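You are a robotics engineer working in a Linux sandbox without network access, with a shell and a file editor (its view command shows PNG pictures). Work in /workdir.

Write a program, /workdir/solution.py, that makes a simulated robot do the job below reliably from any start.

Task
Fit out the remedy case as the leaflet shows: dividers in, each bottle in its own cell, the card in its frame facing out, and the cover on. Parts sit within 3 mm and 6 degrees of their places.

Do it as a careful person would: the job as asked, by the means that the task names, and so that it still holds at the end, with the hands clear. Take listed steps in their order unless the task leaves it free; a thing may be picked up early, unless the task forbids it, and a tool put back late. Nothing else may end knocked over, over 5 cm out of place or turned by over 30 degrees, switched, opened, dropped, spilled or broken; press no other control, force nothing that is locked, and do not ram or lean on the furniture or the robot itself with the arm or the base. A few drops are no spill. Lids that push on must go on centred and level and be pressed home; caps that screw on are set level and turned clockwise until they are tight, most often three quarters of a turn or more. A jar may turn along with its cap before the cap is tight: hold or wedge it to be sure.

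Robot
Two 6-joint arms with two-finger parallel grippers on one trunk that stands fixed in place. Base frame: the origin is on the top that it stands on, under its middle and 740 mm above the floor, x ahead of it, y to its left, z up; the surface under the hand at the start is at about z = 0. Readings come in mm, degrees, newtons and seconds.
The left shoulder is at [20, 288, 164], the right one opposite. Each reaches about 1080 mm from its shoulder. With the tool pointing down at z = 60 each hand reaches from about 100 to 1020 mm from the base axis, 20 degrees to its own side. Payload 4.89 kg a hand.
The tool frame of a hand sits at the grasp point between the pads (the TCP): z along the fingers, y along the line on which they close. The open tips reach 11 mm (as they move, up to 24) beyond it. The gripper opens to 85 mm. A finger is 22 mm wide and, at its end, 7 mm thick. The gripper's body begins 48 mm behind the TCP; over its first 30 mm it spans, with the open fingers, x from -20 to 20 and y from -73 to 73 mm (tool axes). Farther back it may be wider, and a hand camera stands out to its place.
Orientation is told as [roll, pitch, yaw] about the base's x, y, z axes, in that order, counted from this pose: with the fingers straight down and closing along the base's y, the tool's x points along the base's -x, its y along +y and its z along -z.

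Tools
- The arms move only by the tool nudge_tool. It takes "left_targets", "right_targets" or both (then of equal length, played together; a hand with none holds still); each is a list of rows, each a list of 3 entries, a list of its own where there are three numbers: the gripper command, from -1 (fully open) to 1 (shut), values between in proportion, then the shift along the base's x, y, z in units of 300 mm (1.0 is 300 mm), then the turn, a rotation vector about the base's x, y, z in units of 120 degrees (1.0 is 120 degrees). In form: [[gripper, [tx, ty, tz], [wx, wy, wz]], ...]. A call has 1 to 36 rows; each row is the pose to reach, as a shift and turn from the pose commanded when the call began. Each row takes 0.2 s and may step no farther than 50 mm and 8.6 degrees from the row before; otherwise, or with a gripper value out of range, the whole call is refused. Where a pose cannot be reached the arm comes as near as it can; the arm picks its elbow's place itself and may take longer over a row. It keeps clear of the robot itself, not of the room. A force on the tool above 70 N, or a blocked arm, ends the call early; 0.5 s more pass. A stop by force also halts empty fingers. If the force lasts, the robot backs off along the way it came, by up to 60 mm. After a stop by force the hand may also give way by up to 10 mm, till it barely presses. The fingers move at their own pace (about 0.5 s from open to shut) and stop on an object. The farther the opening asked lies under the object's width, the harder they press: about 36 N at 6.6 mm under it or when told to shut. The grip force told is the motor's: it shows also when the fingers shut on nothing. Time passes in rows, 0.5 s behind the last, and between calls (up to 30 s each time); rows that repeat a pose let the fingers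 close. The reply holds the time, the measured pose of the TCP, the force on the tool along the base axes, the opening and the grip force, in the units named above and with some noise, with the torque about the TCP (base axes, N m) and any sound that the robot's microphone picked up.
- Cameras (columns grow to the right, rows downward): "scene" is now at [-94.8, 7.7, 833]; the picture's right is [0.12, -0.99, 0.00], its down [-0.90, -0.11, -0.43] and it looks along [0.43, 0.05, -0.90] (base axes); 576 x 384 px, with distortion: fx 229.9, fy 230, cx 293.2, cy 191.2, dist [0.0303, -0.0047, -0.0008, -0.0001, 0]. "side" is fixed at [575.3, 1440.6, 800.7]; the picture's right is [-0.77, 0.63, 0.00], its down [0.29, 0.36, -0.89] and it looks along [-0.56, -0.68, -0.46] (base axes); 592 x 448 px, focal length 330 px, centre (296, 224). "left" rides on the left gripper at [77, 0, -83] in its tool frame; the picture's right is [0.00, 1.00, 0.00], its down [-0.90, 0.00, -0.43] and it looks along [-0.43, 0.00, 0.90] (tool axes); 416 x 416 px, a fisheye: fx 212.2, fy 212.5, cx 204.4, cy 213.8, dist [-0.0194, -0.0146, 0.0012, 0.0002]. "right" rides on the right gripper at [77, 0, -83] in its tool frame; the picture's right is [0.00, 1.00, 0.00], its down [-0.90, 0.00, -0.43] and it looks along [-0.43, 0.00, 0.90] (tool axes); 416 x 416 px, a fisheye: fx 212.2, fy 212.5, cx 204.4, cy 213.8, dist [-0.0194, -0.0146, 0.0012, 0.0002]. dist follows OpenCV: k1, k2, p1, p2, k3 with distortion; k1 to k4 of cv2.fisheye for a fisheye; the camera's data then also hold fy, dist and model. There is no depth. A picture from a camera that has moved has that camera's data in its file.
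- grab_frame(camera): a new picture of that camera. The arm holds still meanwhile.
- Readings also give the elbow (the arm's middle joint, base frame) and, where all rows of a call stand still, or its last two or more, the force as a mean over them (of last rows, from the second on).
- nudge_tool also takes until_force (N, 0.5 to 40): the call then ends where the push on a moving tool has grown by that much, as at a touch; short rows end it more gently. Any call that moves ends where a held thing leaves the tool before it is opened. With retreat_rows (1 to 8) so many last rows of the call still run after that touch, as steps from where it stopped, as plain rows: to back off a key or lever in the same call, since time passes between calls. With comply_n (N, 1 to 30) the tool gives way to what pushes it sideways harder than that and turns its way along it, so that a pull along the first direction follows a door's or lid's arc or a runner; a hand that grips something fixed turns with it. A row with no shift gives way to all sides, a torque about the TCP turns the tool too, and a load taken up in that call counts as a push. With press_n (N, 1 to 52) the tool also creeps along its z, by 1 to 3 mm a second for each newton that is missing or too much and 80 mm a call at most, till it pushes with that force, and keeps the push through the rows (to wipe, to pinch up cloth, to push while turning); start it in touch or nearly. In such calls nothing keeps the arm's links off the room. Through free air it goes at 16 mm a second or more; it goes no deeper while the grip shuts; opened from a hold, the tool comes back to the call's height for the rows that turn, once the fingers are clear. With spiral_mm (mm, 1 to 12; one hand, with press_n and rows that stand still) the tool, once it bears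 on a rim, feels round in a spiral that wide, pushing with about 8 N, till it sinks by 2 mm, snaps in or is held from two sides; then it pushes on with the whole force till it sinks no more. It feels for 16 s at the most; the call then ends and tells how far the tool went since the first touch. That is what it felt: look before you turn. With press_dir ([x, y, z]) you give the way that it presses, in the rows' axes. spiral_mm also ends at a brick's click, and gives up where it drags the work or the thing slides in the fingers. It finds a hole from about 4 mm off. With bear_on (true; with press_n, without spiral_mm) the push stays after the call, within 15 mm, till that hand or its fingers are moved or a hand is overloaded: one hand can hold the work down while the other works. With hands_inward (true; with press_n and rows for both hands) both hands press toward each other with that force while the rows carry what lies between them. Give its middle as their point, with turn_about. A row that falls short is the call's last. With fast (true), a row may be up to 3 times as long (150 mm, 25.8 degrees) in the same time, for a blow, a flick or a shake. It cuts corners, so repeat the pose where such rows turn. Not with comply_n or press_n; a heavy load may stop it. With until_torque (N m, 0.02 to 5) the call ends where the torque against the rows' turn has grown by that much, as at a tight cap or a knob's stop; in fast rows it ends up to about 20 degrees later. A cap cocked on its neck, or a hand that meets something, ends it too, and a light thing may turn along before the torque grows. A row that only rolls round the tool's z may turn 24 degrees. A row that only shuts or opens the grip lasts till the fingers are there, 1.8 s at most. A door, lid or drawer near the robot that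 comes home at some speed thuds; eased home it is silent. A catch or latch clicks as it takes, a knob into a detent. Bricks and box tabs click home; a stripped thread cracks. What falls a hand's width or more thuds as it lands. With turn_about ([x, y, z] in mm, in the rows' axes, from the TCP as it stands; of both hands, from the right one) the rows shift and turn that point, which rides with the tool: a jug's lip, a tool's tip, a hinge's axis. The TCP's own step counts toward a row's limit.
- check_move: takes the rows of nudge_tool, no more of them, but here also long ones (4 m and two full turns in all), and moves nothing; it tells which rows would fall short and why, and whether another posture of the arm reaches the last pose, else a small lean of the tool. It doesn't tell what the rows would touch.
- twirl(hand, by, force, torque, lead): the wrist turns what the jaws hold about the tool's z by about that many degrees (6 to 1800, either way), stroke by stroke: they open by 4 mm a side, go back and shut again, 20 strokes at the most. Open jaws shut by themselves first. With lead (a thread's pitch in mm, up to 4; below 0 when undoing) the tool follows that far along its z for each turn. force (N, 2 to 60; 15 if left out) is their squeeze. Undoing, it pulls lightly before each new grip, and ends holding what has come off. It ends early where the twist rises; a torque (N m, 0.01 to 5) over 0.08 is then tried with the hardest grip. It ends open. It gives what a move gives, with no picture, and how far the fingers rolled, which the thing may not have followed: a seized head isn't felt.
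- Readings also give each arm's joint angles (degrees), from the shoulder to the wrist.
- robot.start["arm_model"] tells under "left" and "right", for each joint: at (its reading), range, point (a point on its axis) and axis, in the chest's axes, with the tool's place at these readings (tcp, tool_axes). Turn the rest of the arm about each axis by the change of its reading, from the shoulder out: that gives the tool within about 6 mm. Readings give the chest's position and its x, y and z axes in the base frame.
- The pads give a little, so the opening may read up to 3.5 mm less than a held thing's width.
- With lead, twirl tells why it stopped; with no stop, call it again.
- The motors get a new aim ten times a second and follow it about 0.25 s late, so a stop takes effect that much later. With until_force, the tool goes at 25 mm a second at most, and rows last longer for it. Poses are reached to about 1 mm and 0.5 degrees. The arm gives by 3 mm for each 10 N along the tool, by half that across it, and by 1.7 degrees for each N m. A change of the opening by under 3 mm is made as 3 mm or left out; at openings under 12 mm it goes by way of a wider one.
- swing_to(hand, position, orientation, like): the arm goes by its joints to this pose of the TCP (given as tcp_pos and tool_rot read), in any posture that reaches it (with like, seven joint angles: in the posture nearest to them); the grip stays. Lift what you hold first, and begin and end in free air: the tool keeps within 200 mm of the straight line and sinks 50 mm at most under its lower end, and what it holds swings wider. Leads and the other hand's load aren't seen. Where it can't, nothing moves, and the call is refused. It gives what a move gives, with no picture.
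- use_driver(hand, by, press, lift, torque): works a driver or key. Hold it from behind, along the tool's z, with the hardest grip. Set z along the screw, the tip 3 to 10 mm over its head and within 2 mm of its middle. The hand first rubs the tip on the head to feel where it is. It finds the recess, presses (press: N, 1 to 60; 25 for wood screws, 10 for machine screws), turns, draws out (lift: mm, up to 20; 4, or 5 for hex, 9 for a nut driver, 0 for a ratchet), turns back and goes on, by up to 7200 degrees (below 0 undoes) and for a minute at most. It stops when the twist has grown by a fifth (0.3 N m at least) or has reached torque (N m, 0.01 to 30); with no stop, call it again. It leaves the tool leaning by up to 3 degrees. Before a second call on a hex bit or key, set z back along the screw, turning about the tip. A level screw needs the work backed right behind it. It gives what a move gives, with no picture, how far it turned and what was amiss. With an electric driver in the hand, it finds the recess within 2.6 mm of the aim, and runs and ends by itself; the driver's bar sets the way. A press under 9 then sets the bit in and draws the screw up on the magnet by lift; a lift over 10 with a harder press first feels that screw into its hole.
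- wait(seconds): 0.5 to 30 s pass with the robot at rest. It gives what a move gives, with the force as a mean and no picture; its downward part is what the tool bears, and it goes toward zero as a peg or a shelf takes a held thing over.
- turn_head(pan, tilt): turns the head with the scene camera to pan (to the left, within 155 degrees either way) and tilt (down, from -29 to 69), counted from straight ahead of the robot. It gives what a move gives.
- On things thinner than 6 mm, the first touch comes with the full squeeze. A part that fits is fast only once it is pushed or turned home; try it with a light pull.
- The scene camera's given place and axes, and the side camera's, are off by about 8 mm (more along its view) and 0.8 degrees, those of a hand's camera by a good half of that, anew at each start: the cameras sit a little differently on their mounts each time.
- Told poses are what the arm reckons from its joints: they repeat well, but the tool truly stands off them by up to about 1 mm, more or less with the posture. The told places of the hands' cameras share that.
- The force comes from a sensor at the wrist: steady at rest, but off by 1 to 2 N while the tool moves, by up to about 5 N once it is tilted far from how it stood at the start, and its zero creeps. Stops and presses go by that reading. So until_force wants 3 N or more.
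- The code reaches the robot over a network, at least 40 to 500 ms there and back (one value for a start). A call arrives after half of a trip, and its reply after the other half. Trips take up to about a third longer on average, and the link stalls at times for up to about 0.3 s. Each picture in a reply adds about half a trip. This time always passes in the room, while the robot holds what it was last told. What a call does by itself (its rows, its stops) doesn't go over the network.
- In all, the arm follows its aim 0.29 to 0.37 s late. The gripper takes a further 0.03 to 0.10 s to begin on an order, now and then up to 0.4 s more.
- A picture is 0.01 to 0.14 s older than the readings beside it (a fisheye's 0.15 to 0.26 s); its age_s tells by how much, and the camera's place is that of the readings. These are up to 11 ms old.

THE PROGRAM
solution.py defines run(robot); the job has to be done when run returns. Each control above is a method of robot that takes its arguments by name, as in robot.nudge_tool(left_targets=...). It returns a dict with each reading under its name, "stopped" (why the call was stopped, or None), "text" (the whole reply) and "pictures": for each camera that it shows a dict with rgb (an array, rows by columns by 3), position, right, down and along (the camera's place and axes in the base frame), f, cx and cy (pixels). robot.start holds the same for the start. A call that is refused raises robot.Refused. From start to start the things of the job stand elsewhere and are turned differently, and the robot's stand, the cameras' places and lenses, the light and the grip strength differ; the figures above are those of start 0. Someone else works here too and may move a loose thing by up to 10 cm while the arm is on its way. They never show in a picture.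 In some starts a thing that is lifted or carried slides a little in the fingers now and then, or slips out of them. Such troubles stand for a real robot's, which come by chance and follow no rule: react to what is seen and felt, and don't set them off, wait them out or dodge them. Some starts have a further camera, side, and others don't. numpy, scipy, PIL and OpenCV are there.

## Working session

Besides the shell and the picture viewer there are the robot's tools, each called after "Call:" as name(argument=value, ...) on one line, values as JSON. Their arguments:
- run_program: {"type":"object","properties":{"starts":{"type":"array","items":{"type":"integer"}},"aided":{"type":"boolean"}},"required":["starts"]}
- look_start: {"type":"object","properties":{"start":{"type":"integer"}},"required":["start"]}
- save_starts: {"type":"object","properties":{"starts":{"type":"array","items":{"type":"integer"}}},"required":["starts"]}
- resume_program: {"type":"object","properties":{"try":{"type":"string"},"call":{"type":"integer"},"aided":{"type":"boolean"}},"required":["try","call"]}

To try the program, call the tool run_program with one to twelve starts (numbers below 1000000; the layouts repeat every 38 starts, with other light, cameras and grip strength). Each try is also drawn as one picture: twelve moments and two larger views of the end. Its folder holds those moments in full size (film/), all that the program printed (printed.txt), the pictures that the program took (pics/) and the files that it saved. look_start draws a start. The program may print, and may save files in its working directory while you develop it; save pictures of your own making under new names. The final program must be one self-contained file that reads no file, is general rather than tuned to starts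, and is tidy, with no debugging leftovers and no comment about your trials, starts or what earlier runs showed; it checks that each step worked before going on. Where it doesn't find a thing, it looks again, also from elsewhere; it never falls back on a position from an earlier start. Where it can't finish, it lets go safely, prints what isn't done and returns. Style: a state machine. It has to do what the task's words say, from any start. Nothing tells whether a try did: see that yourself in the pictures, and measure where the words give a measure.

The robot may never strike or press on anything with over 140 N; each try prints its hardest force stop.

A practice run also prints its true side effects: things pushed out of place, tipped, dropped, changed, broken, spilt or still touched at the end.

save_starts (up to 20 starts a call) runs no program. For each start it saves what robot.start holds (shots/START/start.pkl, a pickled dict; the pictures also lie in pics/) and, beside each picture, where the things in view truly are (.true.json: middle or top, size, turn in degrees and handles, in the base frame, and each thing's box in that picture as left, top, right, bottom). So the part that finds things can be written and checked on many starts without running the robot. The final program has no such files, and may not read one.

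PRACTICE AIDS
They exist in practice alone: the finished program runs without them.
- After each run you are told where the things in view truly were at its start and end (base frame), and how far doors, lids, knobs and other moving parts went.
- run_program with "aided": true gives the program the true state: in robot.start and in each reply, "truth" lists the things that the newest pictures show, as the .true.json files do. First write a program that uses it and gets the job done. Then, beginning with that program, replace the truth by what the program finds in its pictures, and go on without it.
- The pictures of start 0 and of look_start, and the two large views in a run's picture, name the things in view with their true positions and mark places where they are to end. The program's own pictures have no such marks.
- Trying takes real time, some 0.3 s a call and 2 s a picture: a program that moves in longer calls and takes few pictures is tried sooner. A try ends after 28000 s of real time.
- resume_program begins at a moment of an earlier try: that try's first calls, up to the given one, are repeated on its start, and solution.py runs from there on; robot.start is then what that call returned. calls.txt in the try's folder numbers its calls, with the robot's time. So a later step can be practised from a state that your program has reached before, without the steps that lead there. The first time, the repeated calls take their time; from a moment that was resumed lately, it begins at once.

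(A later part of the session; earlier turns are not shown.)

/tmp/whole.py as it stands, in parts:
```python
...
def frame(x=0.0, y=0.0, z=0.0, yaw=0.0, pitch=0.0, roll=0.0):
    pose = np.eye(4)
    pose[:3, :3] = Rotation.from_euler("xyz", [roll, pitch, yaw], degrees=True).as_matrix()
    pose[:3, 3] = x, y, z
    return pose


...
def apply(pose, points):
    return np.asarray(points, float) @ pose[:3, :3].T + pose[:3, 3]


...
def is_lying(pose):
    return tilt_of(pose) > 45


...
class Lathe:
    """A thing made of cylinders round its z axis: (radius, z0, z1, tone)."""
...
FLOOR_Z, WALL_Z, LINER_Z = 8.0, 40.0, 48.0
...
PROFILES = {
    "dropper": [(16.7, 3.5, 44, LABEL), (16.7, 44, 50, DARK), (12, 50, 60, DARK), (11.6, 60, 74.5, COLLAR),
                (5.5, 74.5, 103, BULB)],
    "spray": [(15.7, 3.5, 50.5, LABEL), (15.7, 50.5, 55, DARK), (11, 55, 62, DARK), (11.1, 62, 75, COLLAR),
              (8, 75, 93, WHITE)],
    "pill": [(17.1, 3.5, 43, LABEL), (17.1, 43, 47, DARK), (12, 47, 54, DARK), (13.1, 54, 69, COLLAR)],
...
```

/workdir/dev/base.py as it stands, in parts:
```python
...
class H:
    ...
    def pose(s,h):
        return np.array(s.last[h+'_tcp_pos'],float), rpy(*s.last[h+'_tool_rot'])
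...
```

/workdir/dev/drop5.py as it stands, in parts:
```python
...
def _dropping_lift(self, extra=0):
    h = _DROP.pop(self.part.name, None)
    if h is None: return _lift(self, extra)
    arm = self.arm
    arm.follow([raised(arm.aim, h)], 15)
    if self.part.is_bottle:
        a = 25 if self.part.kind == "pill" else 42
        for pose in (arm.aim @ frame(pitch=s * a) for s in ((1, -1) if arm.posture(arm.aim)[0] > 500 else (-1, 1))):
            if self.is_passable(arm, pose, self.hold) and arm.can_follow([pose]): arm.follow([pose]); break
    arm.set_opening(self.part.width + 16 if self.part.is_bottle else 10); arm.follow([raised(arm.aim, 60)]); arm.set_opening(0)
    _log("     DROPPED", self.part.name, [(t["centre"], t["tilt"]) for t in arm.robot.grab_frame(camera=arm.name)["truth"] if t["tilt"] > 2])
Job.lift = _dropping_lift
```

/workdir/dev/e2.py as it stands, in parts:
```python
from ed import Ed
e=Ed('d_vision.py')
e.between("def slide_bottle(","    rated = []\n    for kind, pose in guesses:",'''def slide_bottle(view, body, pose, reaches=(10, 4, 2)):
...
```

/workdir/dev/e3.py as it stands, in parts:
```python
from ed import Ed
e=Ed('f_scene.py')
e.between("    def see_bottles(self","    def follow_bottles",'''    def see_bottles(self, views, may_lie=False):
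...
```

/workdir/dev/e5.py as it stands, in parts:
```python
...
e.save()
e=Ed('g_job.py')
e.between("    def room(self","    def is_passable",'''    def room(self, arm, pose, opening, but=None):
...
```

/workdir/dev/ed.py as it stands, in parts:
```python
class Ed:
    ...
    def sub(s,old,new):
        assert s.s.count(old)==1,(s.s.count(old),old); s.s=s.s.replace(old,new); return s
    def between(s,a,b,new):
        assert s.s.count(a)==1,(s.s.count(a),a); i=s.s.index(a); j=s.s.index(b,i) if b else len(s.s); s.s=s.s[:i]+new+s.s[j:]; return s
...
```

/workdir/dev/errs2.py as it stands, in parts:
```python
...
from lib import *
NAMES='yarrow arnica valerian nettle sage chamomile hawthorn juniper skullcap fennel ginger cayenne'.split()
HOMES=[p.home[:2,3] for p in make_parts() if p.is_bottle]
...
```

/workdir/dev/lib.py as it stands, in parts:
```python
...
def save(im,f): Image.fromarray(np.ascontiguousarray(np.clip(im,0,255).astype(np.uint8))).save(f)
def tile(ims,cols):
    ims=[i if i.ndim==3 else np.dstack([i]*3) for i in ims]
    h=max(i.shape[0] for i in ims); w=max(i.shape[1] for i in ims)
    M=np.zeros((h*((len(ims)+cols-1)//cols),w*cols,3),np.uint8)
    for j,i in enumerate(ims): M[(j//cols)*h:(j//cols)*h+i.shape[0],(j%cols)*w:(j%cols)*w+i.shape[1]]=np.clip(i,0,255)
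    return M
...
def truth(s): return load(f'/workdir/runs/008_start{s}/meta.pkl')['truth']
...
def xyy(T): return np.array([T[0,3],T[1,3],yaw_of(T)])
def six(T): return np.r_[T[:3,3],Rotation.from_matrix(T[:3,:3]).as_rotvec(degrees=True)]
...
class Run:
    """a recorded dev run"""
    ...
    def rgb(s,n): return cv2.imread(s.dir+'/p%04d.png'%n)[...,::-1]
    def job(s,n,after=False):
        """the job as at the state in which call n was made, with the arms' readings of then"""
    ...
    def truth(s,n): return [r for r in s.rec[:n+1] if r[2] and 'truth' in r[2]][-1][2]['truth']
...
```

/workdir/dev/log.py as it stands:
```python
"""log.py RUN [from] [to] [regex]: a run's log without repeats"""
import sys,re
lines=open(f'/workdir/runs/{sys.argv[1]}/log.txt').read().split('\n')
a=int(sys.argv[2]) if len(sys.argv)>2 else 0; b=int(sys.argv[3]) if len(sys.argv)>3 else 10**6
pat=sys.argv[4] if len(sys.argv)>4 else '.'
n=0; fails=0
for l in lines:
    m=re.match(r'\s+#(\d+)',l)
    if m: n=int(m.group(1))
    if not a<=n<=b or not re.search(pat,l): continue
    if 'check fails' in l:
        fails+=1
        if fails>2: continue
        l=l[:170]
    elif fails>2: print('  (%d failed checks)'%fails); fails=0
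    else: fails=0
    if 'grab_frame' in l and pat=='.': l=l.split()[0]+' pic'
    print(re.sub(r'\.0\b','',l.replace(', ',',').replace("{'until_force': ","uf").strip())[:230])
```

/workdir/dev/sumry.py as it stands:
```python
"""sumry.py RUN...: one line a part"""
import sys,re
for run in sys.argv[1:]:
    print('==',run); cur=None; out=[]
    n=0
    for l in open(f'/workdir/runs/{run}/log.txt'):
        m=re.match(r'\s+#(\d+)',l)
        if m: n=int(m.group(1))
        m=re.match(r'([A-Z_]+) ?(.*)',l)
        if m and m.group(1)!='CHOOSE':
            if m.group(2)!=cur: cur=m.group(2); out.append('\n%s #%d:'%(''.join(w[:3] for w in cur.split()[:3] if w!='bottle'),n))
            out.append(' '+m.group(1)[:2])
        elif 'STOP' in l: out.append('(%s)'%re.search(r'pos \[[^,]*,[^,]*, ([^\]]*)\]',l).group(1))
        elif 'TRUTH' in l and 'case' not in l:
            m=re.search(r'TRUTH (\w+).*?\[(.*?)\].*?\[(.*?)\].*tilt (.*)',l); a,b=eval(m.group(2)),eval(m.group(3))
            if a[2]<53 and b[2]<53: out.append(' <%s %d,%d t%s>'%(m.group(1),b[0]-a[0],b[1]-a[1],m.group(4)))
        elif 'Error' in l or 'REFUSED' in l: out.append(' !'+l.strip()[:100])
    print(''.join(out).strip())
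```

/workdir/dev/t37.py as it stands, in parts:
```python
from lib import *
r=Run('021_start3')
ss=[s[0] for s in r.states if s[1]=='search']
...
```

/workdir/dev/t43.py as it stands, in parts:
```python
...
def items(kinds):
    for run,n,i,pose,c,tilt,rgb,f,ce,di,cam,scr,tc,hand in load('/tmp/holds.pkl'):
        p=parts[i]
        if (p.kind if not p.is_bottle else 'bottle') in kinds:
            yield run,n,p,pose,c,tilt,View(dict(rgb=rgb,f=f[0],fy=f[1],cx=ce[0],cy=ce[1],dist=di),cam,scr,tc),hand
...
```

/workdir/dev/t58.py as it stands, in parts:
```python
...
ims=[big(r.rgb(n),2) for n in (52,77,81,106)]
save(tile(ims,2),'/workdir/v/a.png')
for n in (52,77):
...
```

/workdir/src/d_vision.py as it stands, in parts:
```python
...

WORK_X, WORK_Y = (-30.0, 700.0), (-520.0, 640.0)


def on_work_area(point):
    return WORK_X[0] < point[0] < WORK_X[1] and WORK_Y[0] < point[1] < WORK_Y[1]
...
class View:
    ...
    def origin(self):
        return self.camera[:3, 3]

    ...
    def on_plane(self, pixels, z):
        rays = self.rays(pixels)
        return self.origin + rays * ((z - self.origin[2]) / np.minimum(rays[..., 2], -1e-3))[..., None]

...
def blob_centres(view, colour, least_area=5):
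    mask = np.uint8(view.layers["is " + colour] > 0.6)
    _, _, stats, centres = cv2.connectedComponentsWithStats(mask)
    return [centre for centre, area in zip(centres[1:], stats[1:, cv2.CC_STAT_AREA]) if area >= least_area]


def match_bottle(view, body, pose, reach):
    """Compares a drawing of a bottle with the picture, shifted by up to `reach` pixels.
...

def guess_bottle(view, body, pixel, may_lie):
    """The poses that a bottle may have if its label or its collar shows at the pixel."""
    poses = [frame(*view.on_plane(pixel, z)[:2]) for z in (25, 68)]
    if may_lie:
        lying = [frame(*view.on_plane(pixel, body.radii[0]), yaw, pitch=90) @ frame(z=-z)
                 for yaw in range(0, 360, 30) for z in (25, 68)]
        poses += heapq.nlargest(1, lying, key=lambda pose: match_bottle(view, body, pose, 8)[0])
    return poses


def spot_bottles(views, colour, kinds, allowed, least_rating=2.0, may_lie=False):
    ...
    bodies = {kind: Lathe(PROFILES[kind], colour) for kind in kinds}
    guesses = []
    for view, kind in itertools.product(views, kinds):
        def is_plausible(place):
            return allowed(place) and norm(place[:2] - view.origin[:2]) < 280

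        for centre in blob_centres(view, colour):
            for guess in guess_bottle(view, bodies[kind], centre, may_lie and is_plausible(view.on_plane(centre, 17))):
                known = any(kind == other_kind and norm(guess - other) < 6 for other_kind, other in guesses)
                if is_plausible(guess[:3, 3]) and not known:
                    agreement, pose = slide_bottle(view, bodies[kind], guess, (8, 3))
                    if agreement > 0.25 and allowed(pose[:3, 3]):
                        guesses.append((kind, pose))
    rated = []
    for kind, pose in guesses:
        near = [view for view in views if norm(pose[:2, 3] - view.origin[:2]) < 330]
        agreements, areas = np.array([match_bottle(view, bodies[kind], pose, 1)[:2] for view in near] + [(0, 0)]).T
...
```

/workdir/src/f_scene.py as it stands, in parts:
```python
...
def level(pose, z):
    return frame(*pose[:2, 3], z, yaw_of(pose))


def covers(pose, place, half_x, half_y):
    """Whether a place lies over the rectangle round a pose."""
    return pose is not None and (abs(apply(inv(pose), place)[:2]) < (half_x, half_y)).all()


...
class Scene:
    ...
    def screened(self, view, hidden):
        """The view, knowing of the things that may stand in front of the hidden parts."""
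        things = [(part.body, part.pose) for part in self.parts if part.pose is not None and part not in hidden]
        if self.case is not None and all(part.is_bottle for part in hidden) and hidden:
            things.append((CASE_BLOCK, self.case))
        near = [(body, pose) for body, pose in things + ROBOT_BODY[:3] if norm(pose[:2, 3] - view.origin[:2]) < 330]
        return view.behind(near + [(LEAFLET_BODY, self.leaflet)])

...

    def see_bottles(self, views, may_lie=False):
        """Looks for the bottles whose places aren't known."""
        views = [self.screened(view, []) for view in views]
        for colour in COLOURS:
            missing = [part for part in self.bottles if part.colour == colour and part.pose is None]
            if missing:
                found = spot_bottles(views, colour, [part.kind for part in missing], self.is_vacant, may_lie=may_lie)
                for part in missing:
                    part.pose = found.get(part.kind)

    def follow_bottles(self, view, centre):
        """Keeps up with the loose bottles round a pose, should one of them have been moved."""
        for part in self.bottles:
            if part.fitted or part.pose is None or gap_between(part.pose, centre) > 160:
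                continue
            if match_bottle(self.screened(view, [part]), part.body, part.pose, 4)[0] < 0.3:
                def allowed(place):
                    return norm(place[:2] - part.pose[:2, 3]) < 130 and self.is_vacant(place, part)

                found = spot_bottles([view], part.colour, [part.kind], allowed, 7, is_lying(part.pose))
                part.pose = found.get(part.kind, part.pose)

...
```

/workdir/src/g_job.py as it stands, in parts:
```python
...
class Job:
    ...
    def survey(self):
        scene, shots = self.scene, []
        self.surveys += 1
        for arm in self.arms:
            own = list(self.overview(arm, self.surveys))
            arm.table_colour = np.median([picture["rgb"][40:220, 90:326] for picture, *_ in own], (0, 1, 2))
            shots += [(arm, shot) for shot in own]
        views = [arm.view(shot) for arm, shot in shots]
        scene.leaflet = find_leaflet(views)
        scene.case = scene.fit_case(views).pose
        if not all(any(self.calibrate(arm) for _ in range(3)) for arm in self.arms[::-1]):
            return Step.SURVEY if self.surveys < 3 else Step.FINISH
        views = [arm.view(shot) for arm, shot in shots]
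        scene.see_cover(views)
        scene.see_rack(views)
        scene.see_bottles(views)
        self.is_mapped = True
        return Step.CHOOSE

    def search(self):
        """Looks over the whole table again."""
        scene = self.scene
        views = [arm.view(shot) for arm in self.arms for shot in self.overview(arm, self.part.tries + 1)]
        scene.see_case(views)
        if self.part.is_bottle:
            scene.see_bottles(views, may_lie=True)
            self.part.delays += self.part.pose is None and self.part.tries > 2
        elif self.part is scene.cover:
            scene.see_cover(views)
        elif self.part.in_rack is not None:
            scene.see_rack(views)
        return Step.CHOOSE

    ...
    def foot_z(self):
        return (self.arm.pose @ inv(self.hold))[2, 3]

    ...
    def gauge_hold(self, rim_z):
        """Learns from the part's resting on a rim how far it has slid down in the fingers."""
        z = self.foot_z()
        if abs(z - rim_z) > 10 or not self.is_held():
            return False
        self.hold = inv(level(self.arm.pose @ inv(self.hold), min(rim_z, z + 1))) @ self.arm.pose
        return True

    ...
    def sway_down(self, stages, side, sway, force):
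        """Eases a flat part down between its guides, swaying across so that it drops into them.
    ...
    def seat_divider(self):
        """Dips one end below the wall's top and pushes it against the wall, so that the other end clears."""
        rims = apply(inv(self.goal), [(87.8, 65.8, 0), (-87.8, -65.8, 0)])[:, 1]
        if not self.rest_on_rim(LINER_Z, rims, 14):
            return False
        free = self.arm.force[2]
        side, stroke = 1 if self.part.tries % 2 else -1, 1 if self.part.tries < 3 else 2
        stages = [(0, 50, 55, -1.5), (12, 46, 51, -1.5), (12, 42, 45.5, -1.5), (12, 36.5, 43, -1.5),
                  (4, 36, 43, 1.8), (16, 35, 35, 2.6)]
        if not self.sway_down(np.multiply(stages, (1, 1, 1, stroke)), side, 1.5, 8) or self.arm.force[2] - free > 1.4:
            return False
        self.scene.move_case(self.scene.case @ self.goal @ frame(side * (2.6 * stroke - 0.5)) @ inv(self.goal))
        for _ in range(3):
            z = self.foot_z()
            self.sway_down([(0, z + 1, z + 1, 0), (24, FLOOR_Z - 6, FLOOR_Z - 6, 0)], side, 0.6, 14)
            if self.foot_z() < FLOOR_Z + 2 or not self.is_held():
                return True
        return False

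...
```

```bash
cd /workdir; python3 dev/log.py 031_start64 434 456 | cut -c1-190; python3 dev/log.py 031_start63 156 185 | cut -c1-170
```

```text
#434 pic
fit see_case q 0.65 n 355 at [272.4,64.6,0,0,0,-94.1] moved [-0.2,0.6,0,0,0,-0.1]
CHOOSE
APPROACH cover
#436 856s l rows 12  pos [495,32.3,159.7] rot [0,-0.1,-28.9] F [0.7,0.1,0.3] T [-0.05,0.1,-0.03] w 0
#437 858s l rows 3  pos [495,32.4,159.6] rot [0,-0.1,-29.3] F [-0.2,0.2,0.3] T [-0.06,-0.02,-0.03] w 49.6
#438 pic
fit find_cover q 0.54 n 186 at [494.8,32.8,0,0,0,90.9] moved [-1.2,-1.5,0,0,0,-2.1]
fit find_cover q 0.54 n 186 at [494.8,32.8,0,0,0,90.9] moved [-1.1,-1.5,0,0,0,0.9]
fit find_cover q 0.54 n 185 at [494.8,32.8,0,0,0,90.9] moved [-1,-1.6,0,0,0,3.9]
GRASP cover
#439 860s l rows 2  pos [494.3,32.8,135.9] rot [0,-0.1,-29.3] F [0.7,0.6,1] T [-0.11,0.1,-0.02] w 49.6
#440 862s l rows 7 uf6} pos [495.2,32.4,106.6] rot [0,-0.1,-29.3] F [0.6,-0.1,0.8] T [-0.01,0.08,-0.01] w 49.6
#441 864s l rows 3  pos [495.2,32.4,106.6] rot [0,-0.1,-29.3] F [0.5,0,0.9] T [-0.02,0.08,-0.02] w 0
#442 866s l rows 3  pos [495.2,32.4,106.6] rot [0,-0.1,-29.3] F [0.6,-0.3,0.8] T [0.02,0.08,-0.02] w 48.9
#443 867s l rows 3  pos [495,32.5,159.7] rot [-0.1,0.2,-29.3] F [0.8,0.5,0.5] T [-0.09,0.12,-0.04] w 48.9
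CHOOSE
APPROACH cover
#445 869s l rows 4  pos [495.1,32.5,159.6] rot [-0.1,0.2,-29.3] F [0.7,0.8,0.4] T [-0.15,0.09,-0.04] w 48.9
#446 870s l rows 3  pos [495.1,32.5,159.6] rot [-0.1,0.2,-29.3] F [0.9,0.8,0.6] T [-0.13,0.14,-0.04] w 48.9
#447 pic
fit find_cover q 0.49 n 264 at [488.7,-53.7,0,0,0,89.9] moved [-2.9,-0.9,0,0,0,-3.1]
fit find_cover q 0.49 n 265 at [488.7,-53.7,0,0,0,89.9] moved [-2.8,-1,0,0,0,-0.1]
fit find_cover q 0.49 n 265 at [488.7,-53.7,0,0,0,89.9] moved [-2.7,-1.2,0,0,0,2.9]
CHOOSE
APPROACH cover
#449 873s l rows 6  pos [488.8,-53.7,160.4] rot [-0.1,0.2,-29.8] F [1.6,0.7,0.3] T [-0.12,0.24,-0.02] w 48.9
#450 875s l rows 3  pos [488.8,-53.7,160.3] rot [-0.1,0.2,-29.8] F [1.7,0.7,0.3] T [-0.11,0.26,-0.03] w 48.9
#451 pic
fit find_cover q 0.64 n 184 at [488.3,-52.7,0,0,0,89.8] moved [-0.9,-1.5,0,0,0,-3.2]
fit find_cover q 0.64 n 184 at [488.3,-52.7,0,0,0,89.8] moved [-0.8,-1.6,0,0,0,2.8]
fit find_cover q 0.64 n 184 at [488.3,-52.7,0,0,0,89.8] moved [-0.8,-1.5,0,0,0,-0.2]
GRASP cover
#452 876s l rows 2  pos [488.2,-52.4,135.9] rot [-0.1,0,-30.3] F [0.4,-0.1,0.3] T [0,0.08,-0.01] w 48.9
#453 879s l rows 7 uf6} pos [488.4,-52.5,106.5] rot [0,-0.1,-30.3] F [1.4,0.7,1.2] T [-0.13,0.21,-0.03] w 48.9
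#454 880s l rows 3  pos [488.4,-52.4,106.7] rot [0,-0.1,-30.3] F [1.1,1.2,1.2] T [0.08,0.12,0.02] w 25.6
#455 pic
fit see_hold q 0.59 n 161 at [488.8,-52,0,-0.1,0.1,89.9] moved [0.5,-0.2,0,0,0,0.2]
CARRY cover
#456 884s l rows 10  pos [488.4,-52.7,237.1] rot [-0.1,-0.1,-30.3] F [0.8,0.2,-2.4] T [-0.06,0.13,-0.04] w 25.6
#156 pic
held short divider [0.6,0.8,-21.3] tilt 0
fit see_hold q 0.97 n 72 at [221.5,279.7,6,-0,-0.1,-58.7] moved [-0.2,0.2,0,0,0,0.5]
CARRY short divider 3
#157 347s l rows 10  pos [222.7,276.9,167] rot [0,9.9,-59.2] F [-0.6,-0.8,-1.1] T [0.14,-0.08,-0.05] w 4.2
#159 350s l rows 11  pos [330.5,82.2,167.3] rot [0.1,10,0] F [-0.2,-0.5,-0.1] T [0.08,-0.01,-0.01] w 4.2
#160 pic
held short divider [1.2,-0.2,-21.4] tilt 0
fit see_case q 0.92 n 825 at [314.1,37.7,0,0,0,-89.5] moved [0.8,0.5,0,0,0,-0]
INSERT short divider 3
#162 353s l rows 4  pos [316.2,125.4,99.6] rot [0.1,10,0] F [-0.2,-1,0.8] T [0.17,-0.05,-0.02] w 4.2
#163 357s l rows 19 uf14} pos [316.5,125.2,84.4] rot [0.1,10,0] F [0.1,-1.1,0.5] T [0.17,0,-0.02] w 4.2 STOP stopped in row 16 (left hand): the force on the tool changed 
#164 359s l rows 6  pos [317.3,81.5,89.4] rot [0.1,10,0] F [-0.1,-0.4,0] T [0.07,0,-0.02] w 4.2
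#165 pic
held short divider [1.1,-0.5,-19.5] tilt 0
fit see_hold q 0.90 n 119 at [314,82.2,53,0,0,0.6] moved [-0.2,0.4,0,0,0,0.1]
fit see_hold q 0.90 n 119 at [314,82.2,53,0,0,0.6] moved [-0.2,0.4,0,0,0,0.1]
fit see_case q 0.83 n 672 at [314.5,37.8,0,0,0,-89.5] moved [-0,0.4,0,0,0,0]
#166 362s l rows 2  pos [316.8,81.2,89.3] rot [0.1,12.3,0] F [0,-1.2,0.1] T [0.19,-0.02,-0.03] w 4.2
#167 370s l rows 36 uf8} pos [317.5,81.1,76] rot [0.1,12.7,0] F [0,-0.5,0.5] T [0.13,-0.07,0.01] w 4.2
#168 375s l rows 22 uf8} pos [319.9,81.1,71.5] rot [-0.1,9.8,-0.4] F [-0.8,-1.1,0.6] T [0.1,-0.13,-0.02] w 4.2
TRUTH walnut remedy case [311,37,24] yaw -90 -> [313,37,24] yaw -90 tilt 0
#169 376s l rows 2  pos [320.1,81.3,72.3] rot [0,9.9,-0.4] F [-0.6,-0.6,0.1] T [0.07,-0.1,-0.02] w 4.2
#170 380s l rows 26 uf14} pos [319.2,81.3,61.1] rot [-0.2,9.9,0] F [0.7,-2.7,1.5] T [0.08,-0.25,-0.02] w 4.2 STOP stopped in row 13 (left hand): the force on the tool cha
#171 381s l rows 2  pos [319.6,82.1,61.9] rot [0.3,10.3,-0.1] F [-2,-1.3,1.1] T [0.13,-0.05,-0.05] w 4.2
#172 385s l rows 26 uf14} pos [320.5,82.3,56.3] rot [0.2,10.2,-0.1] F [1.2,-3.1,2.3] T [0.12,-0.02,-0.06] w 4.2 STOP stopped in row 13 (left hand): the force on the tool 
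#173 386s l rows 2  pos [319.5,83.1,56.5] rot [0.3,10.2,0] F [2,-0.9,1.4] T [0.16,-0.04,-0.02] w 4.2
#174 388s l rows 26 uf14} pos [318.9,82.1,56] rot [0.4,9.9,0.1] F [0.8,-0.3,1.8] T [0.11,0.05,0.01] w 4.2 STOP stopped in row 8 (left hand): the force on the tool changed
CARRY short divider 3
#175 391s l rows 9  pos [319.2,82,166.3] rot [0.4,9.8,0] F [0,-1.3,-0.3] T [0.2,0.01,-0.05] w 4.2
#177 393s l rows 4  pos [333.6,81.3,166] rot [0,9.7,0] F [-0.6,-0.6,0.7] T [0.09,-0.11,0] w 4.2
#178 pic
held short divider [-1.5,-0.3,-12.4] tilt 10
fit see_case q 0.90 n 836 at [315,38.8,0,0,0,-89.3] moved [-1.1,-1.6,0,0,0,0.2]
INSERT short divider 3
#180 396s l rows 4  pos [316.8,126.5,98.8] rot [0,9.9,0] F [-0.1,-0.8,0.5] T [0.12,-0.03,0] w 4.2
#181 401s l rows 19 uf14} pos [318.1,125.5,75.4] rot [-0.1,10,-0.1] F [0.9,-1.2,8.3] T [0.13,0,-0.04] w 4.2
#182 403s l rows 6  pos [317.8,82.4,88] rot [0,9.9,0] F [-0.1,-0.5,0] T [0.09,-0.01,-0.02] w 4.2
#183 pic
held short divider [-0.9,-0.4,-11.3] tilt 0
fit see_hold q 0.89 n 114 at [313.6,83.5,52.6,0.1,-0.1,0.6] moved [-0.9,0.5,0,-0,0,0]
fit see_hold q 0.89 n 114 at [313.6,83.5,52.6,0.1,-0.1,0.6] moved [-0.9,0.5,0,-0,0,0]
fit see_case q 0.83 n 667 at [315.4,39.2,0,0,0,-89.3] moved [-0.4,0.4,0,0,0,0]
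#184 405s l rows 2  pos [319.3,81.6,87.8] rot [-0.2,8.1,-0.1] F [-0.1,-1.1,-0.1] T [0.16,-0.03,-0.03] w 4.2
#185 413s l rows 36 uf8} pos [318.8,82.3,75.8] rot [0.3,7.3,0] F [0,-1.1,0.2] T [0.16,-0.01,-0.02] w 4.2
```

```bash
cd /workdir; python3 dev/log.py 031_start56 398 432 | cut -c1-170; python3 dev/log.py 031_start61 385 475 'offset_in|^[A-Z]+ .*bottle|INSPECT' | cut -c1-150 | awk '{ if ($1=="fit") { split($NF,a,","); gsub(/\[/,"",a[1]); printf "%s/%.1f ",$4,sqrt(a[1]^2+a[2]^2) } else if ($1=="INSPECT"||$1=="APPROACH") print "\n"$0 }'
```

```text
#399 737s l rows 6  pos [162.9,152.6,159.2] rot [0.1,-0.2,-67.8] F [0.9,0.7,-1] T [-0.13,0.13,-0.02] w 15.6
#400 pic
fit see_rack q 0.83 n 118 at [313,211.7,0,0,0,-68] moved [1.5,-1.5,0,0,0,-0.1]
fit fit_in_slot q 0.75 n 133 at [212.8,171.1,6,-0.1,0,-67.9] moved [0.1,-0.1,0,-0.1,0,0.1]
fit fit_in_slot q 0.74 n 132 at [212.8,171.3,6,-0.1,0,-68] moved [-0.1,-0,0,-0.1,0,0]
fit fit_in_slot q 0.78 n 142 at [212.3,171.3,6.1,-0.8,-0,-68.2] moved [-0.3,-0.5,0,7.2,0,-0.2]
fit fit_in_slot q 0.77 n 141 at [213.1,171.4,6,0.5,-0,-67.9] moved [-0.1,0.3,-0,-7.5,0,0.1]
fit nlargest q 0.85 n 115 at [313,211.7,0,0,0,-68] moved [-2.7,1.5,0,0,0,1]
fit fit_in_slot q 0.74 n 136 at [212.8,171.2,6,-0,0,-67.9] moved [0.1,-0,0,-0,0,0.1]
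fit fit_in_slot q 0.74 n 132 at [212.8,171.3,6,-0.1,0,-68] moved [-0.1,-0,0,-0.1,0,0]
fit fit_in_slot q 0.78 n 142 at [212.3,171.3,6.1,-0.8,-0,-68.2] moved [-0.3,-0.5,-0,7.2,0,-0.2]
fit fit_in_slot q 0.77 n 141 at [213.1,171.5,6,0.5,-0,-67.9] moved [-0.1,0.3,-0,-7.5,0,0.1]
fit fit_in_slot q 0.75 n 133 at [212.8,171.1,6,-0.1,0,-67.9] moved [0.1,-0.1,0,-0.1,0,0.1]
fit fit_in_slot q 0.74 n 132 at [212.8,171.3,6,-0.1,0,-68] moved [-0.1,-0,0,-0.1,0,0]
fit fit_in_slot q 0.78 n 142 at [212.3,171.3,6.1,-0.8,-0,-68.2] moved [-0.3,-0.5,0,7.2,0,-0.2]
fit fit_in_slot q 0.77 n 141 at [213.1,171.4,6,0.5,-0,-67.9] moved [-0.1,0.3,-0,-7.5,0,0.1]
GRASP card
#401 741s l rows 7  pos [212.3,171.4,80.4] rot [-0.1,0.1,-68] F [-0.2,0.2,-0.7] T [-0.04,-0.03,0] w 15.6
#402 743s l rows 7 uf6} pos [212.1,171.7,55.3] rot [-0.1,0,-68] F [0,0.2,-0.5] T [-0.07,0.02,-0.01] w 15.6
#403 744s l rows 3  pos [212.1,171.6,55.2] rot [-0.1,0,-68] F [-0.5,0.1,-0.8] T [-0.06,-0.02,0] w 1.6
#404 pic
fit see_hold q 0.66 n 52 at [211.5,171.3,6,-0.1,0,-67.9] moved [0,-0.6,0,0,0,0.1]
CARRY card
#405 747s l rows 10  pos [212.6,171.7,178.9] rot [-0.1,0,-68] F [0.1,0.9,-0.9] T [-0.13,0.01,-0.02] w 1.6
#407 750s l rows 8  pos [247.7,-18.5,179.1] rot [-0.2,-0.1,-89.3] F [-0.1,0.8,-1.4] T [-0.12,-0.01,-0.04] w 1.6
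#408 pic
fit see_case q 0.77 n 537 at [325.2,-18.6,0,0,0,-89.1] moved [1.1,-1,0,0,0,0]
INSERT card
#410 752s l rows 3  pos [255,-19.8,111.8] rot [-0.1,-0.1,-89.3] F [-0.1,0.4,0.4] T [-0.1,0,-0.02] w 1.6
#411 755s l rows 24 uf3} pos [255.3,-19.9,89.3] rot [-0.2,-0.1,-89.3] F [0.2,0,-0.3] T [0,0.02,-0.01] w 1.6 STOP stopped in row 17 (left hand): the force on the tool chan
#412 757s l rows 4  pos [247.2,-19.1,102] rot [-0.2,-0.1,-89.3] F [0.2,0.5,-0.4] T [-0.07,0.03,-0.03] w 1.6
#413 pic
fit see_hold q 0.60 n 52 at [246,-19.3,52.7,0,0,-89.2] moved [0,-0.4,0,0,0,0]
fit see_hold q 0.59 n 52 at [246.1,-19.3,52.7,0,0,-89.1] moved [0,-0.3,0,0,0,0.1]
fit see_case q 0.68 n 388 at [325.4,-18.4,0,0,0,-89] moved [-0.2,0.2,0,0,0,0.1]
#414 759s l rows 3  pos [248.4,-19.8,88.2] rot [-0.1,-0.1,-88.8] F [0,0.2,-0.4] T [-0.05,0,0] w 1.6
#415 761s l rows 9 uf3} pos [248.2,-19.6,83.5] rot [-0.1,-0.1,-88.8] F [0.8,0.1,-1.1] T [0,0.01,0] w 1.6 STOP stopped in row 7 (left hand): the force on the tool changed 
#416 762s l rows 3  pos [248.2,-18.7,88.6] rot [-0.1,-0.1,-89.3] F [0.1,-0.1,-0.2] T [0,0.01,-0.02] w 1.6
#417 764s l rows 10 uf3} pos [248.3,-19.1,83.7] rot [0,-0.2,-89.2] F [0.6,-0.7,-0.8] T [-0.1,-0.05,0.04] w 1.6 STOP stopped in row 8 (left hand): the force on the tool ch
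#418 766s l rows 3  pos [247.3,-20.3,88.6] rot [-0.1,-0.1,-89.3] F [-0.3,-0.3,-0.9] T [0.03,-0.04,-0.04] w 1.6
#419 767s l rows 10 uf3} pos [247.3,-20.4,85.2] rot [-0.1,-0.1,-89.3] F [0.3,0.5,-0.4] T [-0.08,0.05,-0.02] w 1.6 STOP stopped in row 6 (left hand): the force on the tool
#420 769s l rows 3  pos [247.7,-19.1,88.2] rot [-0.6,-0.1,-88.8] F [0.5,0,-1.1] T [0,0.06,-0.03] w 1.6
#421 770s l rows 9 uf3} pos [247.9,-19.5,85.2] rot [-0.5,-0.1,-88.8] F [0,0.3,-0.3] T [-0.07,-0.02,0] w 1.6 STOP stopped in row 5 (left hand): the force on the tool chang
#422 772s l rows 3  pos [248.5,-19.5,88.2] rot [-0.1,-0.1,-89.3] F [0.1,0.1,-0.7] T [-0.04,0.02,-0.02] w 1.6
#423 773s l rows 9 uf3} pos [248.7,-19.8,85.2] rot [-0.1,-0.1,-89.3] F [0.4,0.3,0.1] T [-0.03,0.06,-0.01] w 1.6 STOP stopped in row 5 (left hand): the force on the tool c
#424 774s l rows 3  pos [247.7,-18.5,88.2] rot [-0.1,-0.1,-89.3] F [-0.1,-0.2,-0.8] T [0,-0.02,-0.03] w 1.6
#425 776s l rows 9 uf3} pos [247.9,-18.7,85.1] rot [-0.1,-0.1,-89.3] F [-0.1,0.4,0] T [-0.08,-0.04,-0.02] w 1.6 STOP stopped in row 5 (left hand): the force on the tool c
#426 777s l rows 3  pos [248.6,-18.7,88] rot [-0.1,-0.1,-88.8] F [-0.2,0.9,-0.6] T [-0.15,-0.02,-0.02] w 1.6
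#427 779s l rows 9 uf3} pos [248.6,-18.8,85.1] rot [-0.1,-0.1,-88.8] F [0.3,0.1,0.2] T [-0.04,0.06,0.01] w 1.6 STOP stopped in row 5 (left hand): the force on the tool ch
#428 780s l rows 3  pos [247.6,-20.4,88.2] rot [-0.5,0.4,-89.3] F [0.1,0.6,-0.7] T [-0.11,0.02,-0.02] w 1.6
#429 782s l rows 9 uf3} pos [247.6,-20.6,85.3] rot [-0.1,-0.1,-89.3] F [-0.1,0.7,0] T [-0.11,-0.01,-0.03] w 1.6 STOP stopped in row 6 (left hand): the force on the tool c
#430 783s l rows 3  pos [248.4,-20.7,88.2] rot [0,-0.1,-88.8] F [-0.3,-0.1,-0.6] T [0,-0.03,-0.02] w 1.6
#431 786s l rows 9 uf3} pos [248.3,-20.7,80.3] rot [0,-0.1,-88.8] F [-0.3,0.2,-0.7] T [-0.03,-0.06,-0.01] w 1.6
#432 787s l rows 5 uf7} pos [248.6,-20.8,74.7] rot [0,-0.1,-88.8] F [-0.1,0,-0.1] T [-0.02,-0.02,-0.02] w 1.6
RELEASE card
0.67/0.1 
INSPECT card
0.59/0.8 0.64/0.7 0.61/1.6 0.72/1.4 0.67/1.1 0.67/0.7 0.58/0.5 0.74/1.2 0.50/0.3 0.53/0.7 0.59/0.3 0.56/1.1 
APPROACH red dropper bottle
0.89/0.8 
APPROACH green pill bottle
0.65/0.9 
INSPECT card
0.60/1.5 0.63/0.2 0.59/0.9 0.76/1.4 0.70/1.1 0.61/0.4 0.67/0.4 0.70/1.2 0.45/0.2 0.52/1.0 0.50/0.5 0.61/0.4 
APPROACH red dropper bottle
0.88/1.2 
INSPECT card
0.65/1.7 0.64/0.5 0.56/1.0 0.72/1.5 0.62/1.3 0.71/0.8 0.58/0.4 0.69/1.4 0.46/1.0 0.52/0.5 0.57/0.5 0.54/0.4 
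APPROACH blue pill bottle
0.85/0.7 
INSPECT card
```

```bash
cd /workdir; python3 dev/sumry.py $(ls runs | grep -E '^0(2[3-9]|3)') | grep -E '^(shodiv|londiv|==)' | awk '/^==/{r=$2;next} {n=gsub(/\(/,"("); c[substr($1,1,3) n]++; if (n>2 || $0 ~ /IN.*IN/) print r,$0} END{for(k in c) print k,c[k]}' | cut -c1-200
```

```text
023_start1 shodiv3 #148: AP GR CA IN(84.8) CA IN(84.9) CA IN(84.8) CA IN(84.7)(63.5)(63.7)(63.6) CA IN(83.5) CA IN(83.6) CA IN(83.6) CA IN(83.5) SE(41.5) SE FI
024_start3 londiv2 #124: AP GR CA RE SE AP GR CA(105.4) RE SE AP GR CA IN(85.4)(45.4) RE CH
024_start3 shodiv3 #367: AP GR CA(96.8) RE SE AP GR CA IN(85.2)(45.2) RE CH
024_start30 shodiv3 #330: AP GR CA RE SE AP GR(66.9) AP GR(66.9) AP GR(66.8) AP GR(66.8) AP SE AP GR(66.2) AP GR(67.1) AP GR(67.1) AP GR(66.9) AP GR(66.6) FI
024_start36 shodiv3 #330: AP GR CA RE SE AP GR CA IN(87.2) CA IN(86.9) CA IN(86.5) CA IN(86.4) CA IN(86.5) CA IN(86.3) CA IN(86.4) CA IN(86.3) CA IN(86.4) CA IN(86.4) SE(46.3) SE FI
024_start5 shodiv2 #253: AP GR CA(113.6) RE SE AP GR CA IN(89.8)(49.6) RE CH
025_start20 londiv1 #56: AP GR CA IN(87.4)(63.1)(63.3)(63.2) CA IN CA IN(86.9)(62.7)(62.9)(62.8) CA IN CA IN CA IN(86.7)(62.6)(62.3)(62.4) CA IN(86.3)(61.8)(61.7)(61.9) CA IN(85.7)(61.7)(61.7)(61.7) C
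025_start23 shodiv2 #129: AP GR CA IN(79.0)(44.4)(44.4)(44.4) CA IN(84.6)(44.5) RE CH
025_start30 shodiv3 #153: AP GR CA RE SE AP GR CA(142.2) RE SE AP GR CA IN(84.8)(44.9) RE CH
025_start36 londiv2 #73: AP GR CA(115.7) RE SE AP GR CA IN(83.2)(43.2) RE CH
026_start24 shodiv2 #123: AP GR CA IN(85.5) CA IN(85.4)(45.6) RE CH
026_start36 londiv1 #48: AP GR CA(167.8) RE SE AP GR CA IN(83.5)(43.6) RE CH
029_start20 londiv2 #81: AP GR CA(122.3) RE SE AP GR CA IN(84.3)(44.2) RE CH
029_start23 shodiv2 #132: AP GR CA IN(80.1)(45.4)(45.3)(45.2) CA IN(85.6)(45.3) RE CH
029_start3 shodiv2 #131: AP GR CA(108.1) RE SE AP GR CA(104.2) RE SE AP GR CA(101.1) RE SE AP GR CA IN(84.4)(44.5) RE CH
030_start50 shodiv1 #102: AP GR CA IN(88.0)(63.0)(62.0)(61.8) CA SE(52.9) SE AP GR CA IN(83.0)(46.7)(46.5)(46.5) CA IN(84.8)(48.9)(48.6)(48.9) CA IN(89.1)(52.8)(52.7)(52.7) CA IN(88.7)(56.3)(56.3)(56.
030_start55 londiv1 #48: AP GR CA IN(85.2)(65.7)(66.4)(65.5)(65.6) RE SE AP SE AP SE AP SE AP SE AP SE AP SE AP SE AP SE AP SE AP SE FI
030_start58 londiv1 #56: AP GR CA IN(85.9) CA IN(89.7)(49.9) RE CH
031_start63 shodiv3 #148: AP GR CA IN(84.4)(61.1)(56.3)(56.0) CA IN RE CH
sho9 1
lon25 1
sho11 1
sho0 2
sho1 3
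sho12 1
lon2 123
lon3 5
sho2 173
sho3 4
sho4 1
lon5 1
sho43 1
sho5 1
sho6 2
```

```bash
cd /workdir/dev; cat > t63.py <<'E'
from lib import *
ims=[]
for name,n,nm in (('021_start3',345,'skullcap'),('021_start36',441,'fennel'),('026_start2',653,'ginger')):
    r=Run(name); job=r.job(n)
    g=[s for s in r.states if s[0]<n and s[1]=='grasp'][-1]; st=pickle.loads(g[2]); p0=st['parts'][st['part']]['pose']
    print(name,'from',p0[:2,3],'slip at',job.arm.pose[:3,3],'case',xyy(job.scene.case),'rows',[len(v) for k,v in r.rec[n][1].items() if 'targ' in k],r.rec[n][2]['stopped'][:30])
    best=None
    for m in range(n,min(n+40,len(r.rec))):
        if r.rec[m][0]=='grab_frame':
            t=[t for t in r.truth(m) if t['name'].startswith(nm)]
            if t and best is None: print('  ',t[0]['centre'],t[0]['tilt'],t[0]['yaw'],'in case',apply(inv(job.scene.case),t[0]['centre'])); best=1
            if len(ims)<4*(1+['021_start3','021_start36','026_start2'].index(name)) and m>n+6: ims.append(np.rot90(r.rgb(m),2))
save(tile(ims,4),'/workdir/v/a.png')
E
python3 t63.py; cat drop5.py
```

```text
021_start3 from [460.31 -76.26] slip at [450.9 -43.9 208.4] case [ 189.05  190.72 -179.65] rows [15] stopped in row 5 (right hand):
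   [484.0, -126.0, 18.0] 90 -153.0 in case [-293.01  318.51   18.  ]
021_start36 from [ 287.34 -469.97] slip at [ 312.  -429.9  208.4] case [229.68 -66.65 -93.87] rows [20] stopped in row 5 (right hand):
   [284.0, -471.0, 35.0] 0 -2.0 in case [399.76  81.51  35.  ]
026_start2 from [66.78 65.28] slip at [275.8 133.9 208.7] case [318.53 157.87 -86.99] rows [9] stopped in row 9 (right hand):
# test hook: lets some parts fall, to practise the recovery
_DROP = {"yellow dropper bottle": 80, "red spray bottle": 80, "green pill bottle": 80}
_lift = Job.lift
def _dropping_lift(self, extra=0):
    h = _DROP.pop(self.part.name, None)
    if h is None: return _lift(self, extra)
    arm = self.arm
    arm.follow([raised(arm.aim, h)], 15)
    if self.part.is_bottle:
        a = 25 if self.part.kind == "pill" else 42
        for pose in (arm.aim @ frame(pitch=s * a) for s in ((1, -1) if arm.posture(arm.aim)[0] > 500 else (-1, 1))):
            if self.is_passable(arm, pose, self.hold) and arm.can_follow([pose]): arm.follow([pose]); break
    arm.set_opening(self.part.width + 16 if self.part.is_bottle else 10); arm.follow([raised(arm.aim, 60)]); arm.set_opening(0)
    _log("     DROPPED", self.part.name, [(t["centre"], t["tilt"]) for t in arm.robot.grab_frame(camera=arm.name)["truth"] if t["tilt"] > 2])
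Job.lift = _dropping_lift
```

View /workdir/v/a.png

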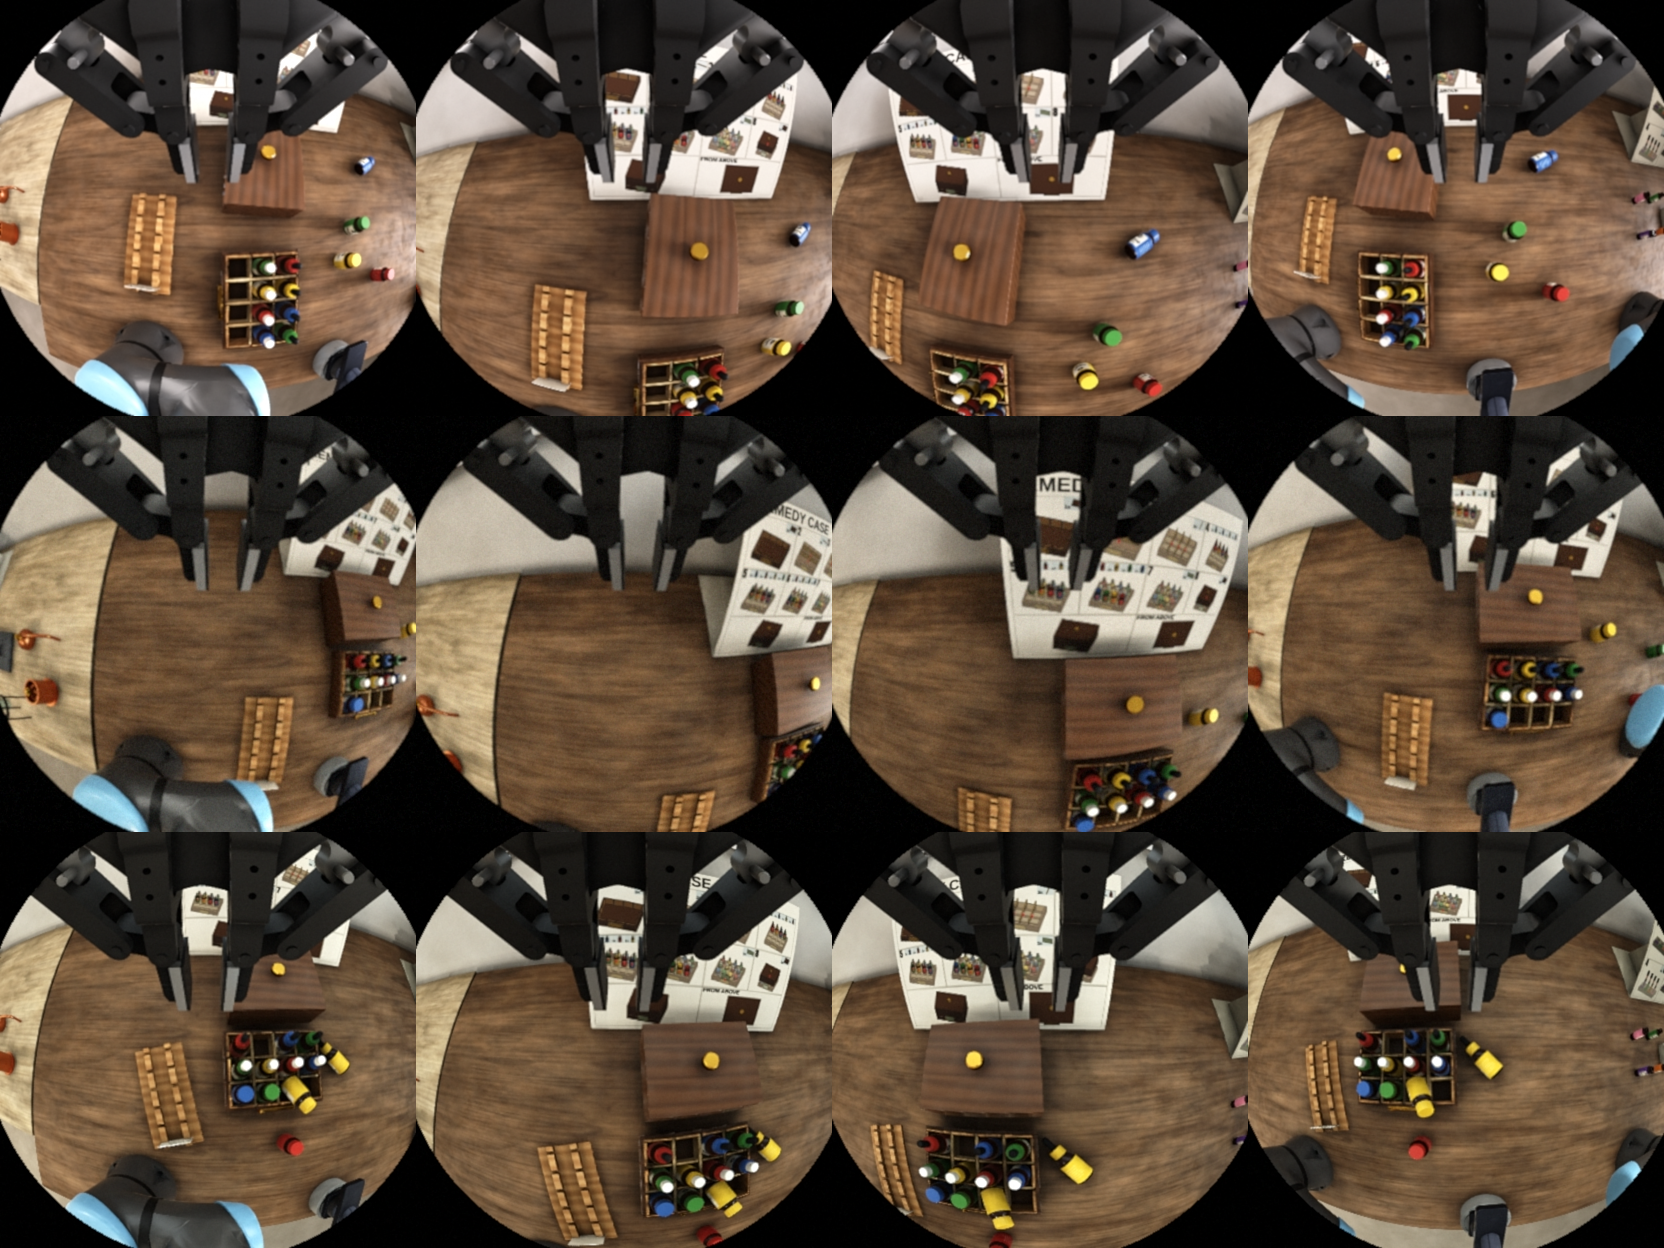

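```bash
cd /workdir/dev; cp -r ../src /tmp/src_031; python3 - <<'E'
from ed import Ed
e=Ed('g_job.py')
e.sub('''        self.hold = inv(level(self.arm.pose @ inv(self.hold), min(rim_z, z + 1))) @ self.arm.pose
''','''        may_have_risen = self.part.kind == "divider" and self.part.tries > 1
        self.hold = inv(level(self.arm.pose @ inv(self.hold), rim_z if may_have_risen else min(rim_z, z + 1))) @ self.arm.pose
''')
e.sub('''        for _ in range(3):
            z = self.foot_z()
            self.sway_down([(0, z + 1, z + 1, 0), (24, FLOOR_Z - 6, FLOOR_Z - 6, 0)], side, 0.6, 14)
''','''        for sweep in (0, 1.2, -1.2):
            z = self.foot_z()
            search = [(4, z - 1, z - 1, -sweep), (12, z - 2, z - 2, sweep)] if sweep else []
            self.sway_down([(0, z + 1, z + 1, 0), *search, (24, FLOOR_Z - 6, FLOOR_Z - 6, 0)], side, 0.6, 14)
''')
e.sub('''            scene.see_bottles(views, may_lie=True)
''','''            scene.see_bottles(views, (STANDING, LYING))
            if self.part.pose is None and self.part.origin is not None:
                scene.see_fallen(views, self.part)
''')
e.save()
e=Ed('d_vision.py')
e.between('''def guess_bottle(view''','''                known = any(''','''def guess_bottle(view, body, pixel, floor, lies):
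    """The poses that a bottle on a floor at that height may have if its label or its collar shows at the pixel."""
    if not lies:
        return [frame(*view.on_plane(pixel, floor + z)[:2], floor) for z in (25, 68)]
    poses = [frame(*view.on_plane(pixel, floor + body.radii[0]), yaw, pitch=90) @ frame(z=-z)
             for yaw in range(0, 360, 30) for z in (25, 68)]
    return heapq.nlargest(1, poses, key=lambda pose: match_bottle(view, body, pose, 8)[0])


def spot_bottles(views, colour, kinds, allowed, rests, least_rating=2.0):
    """Finds bottles of a colour that rest at allowed places in one of the given ways: {kind: pose}."""
    bodies = {kind: Lathe(PROFILES[kind], colour) for kind in kinds}
    guesses = []
    for view, kind, (floor, lies) in itertools.product(views, kinds, rests):
        def is_plausible(place):
            return allowed(place) and norm(place[:2] - view.origin[:2]) < 280

        for centre in blob_centres(view, colour):
            if lies and not is_plausible(view.on_plane(centre, floor + 17)):
                continue
            for guess in guess_bottle(view, bodies[kind], centre, floor, lies):
''')
e.sub('''WORK_X, WORK_Y = (-30.0, 700.0), (-520.0, 640.0)
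''','''WORK_X, WORK_Y = (-30.0, 700.0), (-520.0, 640.0)
# How a bottle may rest: the height of what it rests on, and whether it lies.
STANDING, LYING, IN_CELL, ON_CASE = (0, False), (0, True), (FLOOR_Z, False), (WALL_Z + 3, True)
''')
e.save()
e=Ed('f_scene.py')
e.sub('''    def see_bottles(self, views, may_lie=False):
        """Looks for the bottles whose places aren't known."""''','''    def see_bottles(self, views, rests):
        """Looks over the table for the bottles whose places aren't known."""''')
e.sub('''self.is_vacant, may_lie=may_lie)''','''self.is_vacant, rests)''')
e.sub('''    def follow_bottles(self''','''    def see_fallen(self, views, part):
        """Looks for a bottle that has fallen onto the case or into one of its cells."""
        views = [self.screened(view, [part]) for view in views]
        part.pose = spot_bottles(views, part.colour, [part.kind], lambda place: covers(self.case, place, 140, 120),
                                 (IN_CELL, ON_CASE)).get(part.kind)

    def follow_bottles(self''')
e.sub('''allowed, 7, is_lying(part.pose))''','''allowed, (STANDING, LYING)[:1 + is_lying(part.pose)], 7)''')
e.save()
Ed('g_job.py').sub("scene.see_bottles(views)\n","scene.see_bottles(views, (STANDING,))\n").save()
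E
cat > t64.py <<'E'
from lib import *
r=Run('026_start2'); pics=[m for m in range(654,700) if r.rec[m][0]=='grab_frame'][:8]
job=r.job(pics[0]); sc=job.scene; views=[r.view(m) for m in pics]; part=job.part; print(part.name,part.pose)
t=time.time(); sc.see_bottles(views,(STANDING,LYING)); print(part.pose,time.time()-t)
sc.see_fallen(views,part); print(six(inv(sc.case)@part.pose),apply(part.pose,[0,0,35]),time.time()-t)
print([ (t['name'],t['centre'],t['tilt'],t['yaw']) for m in pics for t in r.truth(m) if t['tilt']>5])
for v in views: print(match_bottle(sc.screened(v,[part]),part.body,part.pose,3))
E
python3 t64.py
```

```text
yellow pill bottle None
None 5.459402561187744
[ 22.44 -15.89  60.1   58.12  75.72 -58.12] [270.55 123.8   60.1 ] 27.003937005996704
[('arnica dropper bottle', [347.0, 19.0, 17.0], 90, 135.0), ('arnica dropper bottle', [347.0, 19.0, 17.0], 90, 135.0), ('arnica dropper bottle', [347.0, 19.0, 17.0], 90, 135.0), ('arnica dropper bottle', [347.0, 19.0, 17.0], 90, 135.0), ('arnica dropper bottle', [347.0, 19.0, 17.0], 90, 135.0), ('arnica dropper bottle', [347.0, 19.0, 17.0], 90, 135.0), ('arnica dropper bottle', [347.0, 19.0, 17.0], 90, 135.0), ('arnica dropper bottle', [347.0, 19.0, 17.0], 90, 135.0)]
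(0.5204879181294502, 632, array([-1, -1]))
(0.6238139470418295, 672, array([ 0, -3]))
(0.7191019891535194, 824, array([0, 0]))
(0.5487275518765107, 724, array([0, 0]))
(0.338623199973218, 299, array([ 0, -2]))
(0.0, 0, array([0., 0.]))
(0.5306724867439995, 526, array([0, 0]))
(0.38126848831917476, 515, array([1, 0]))
```

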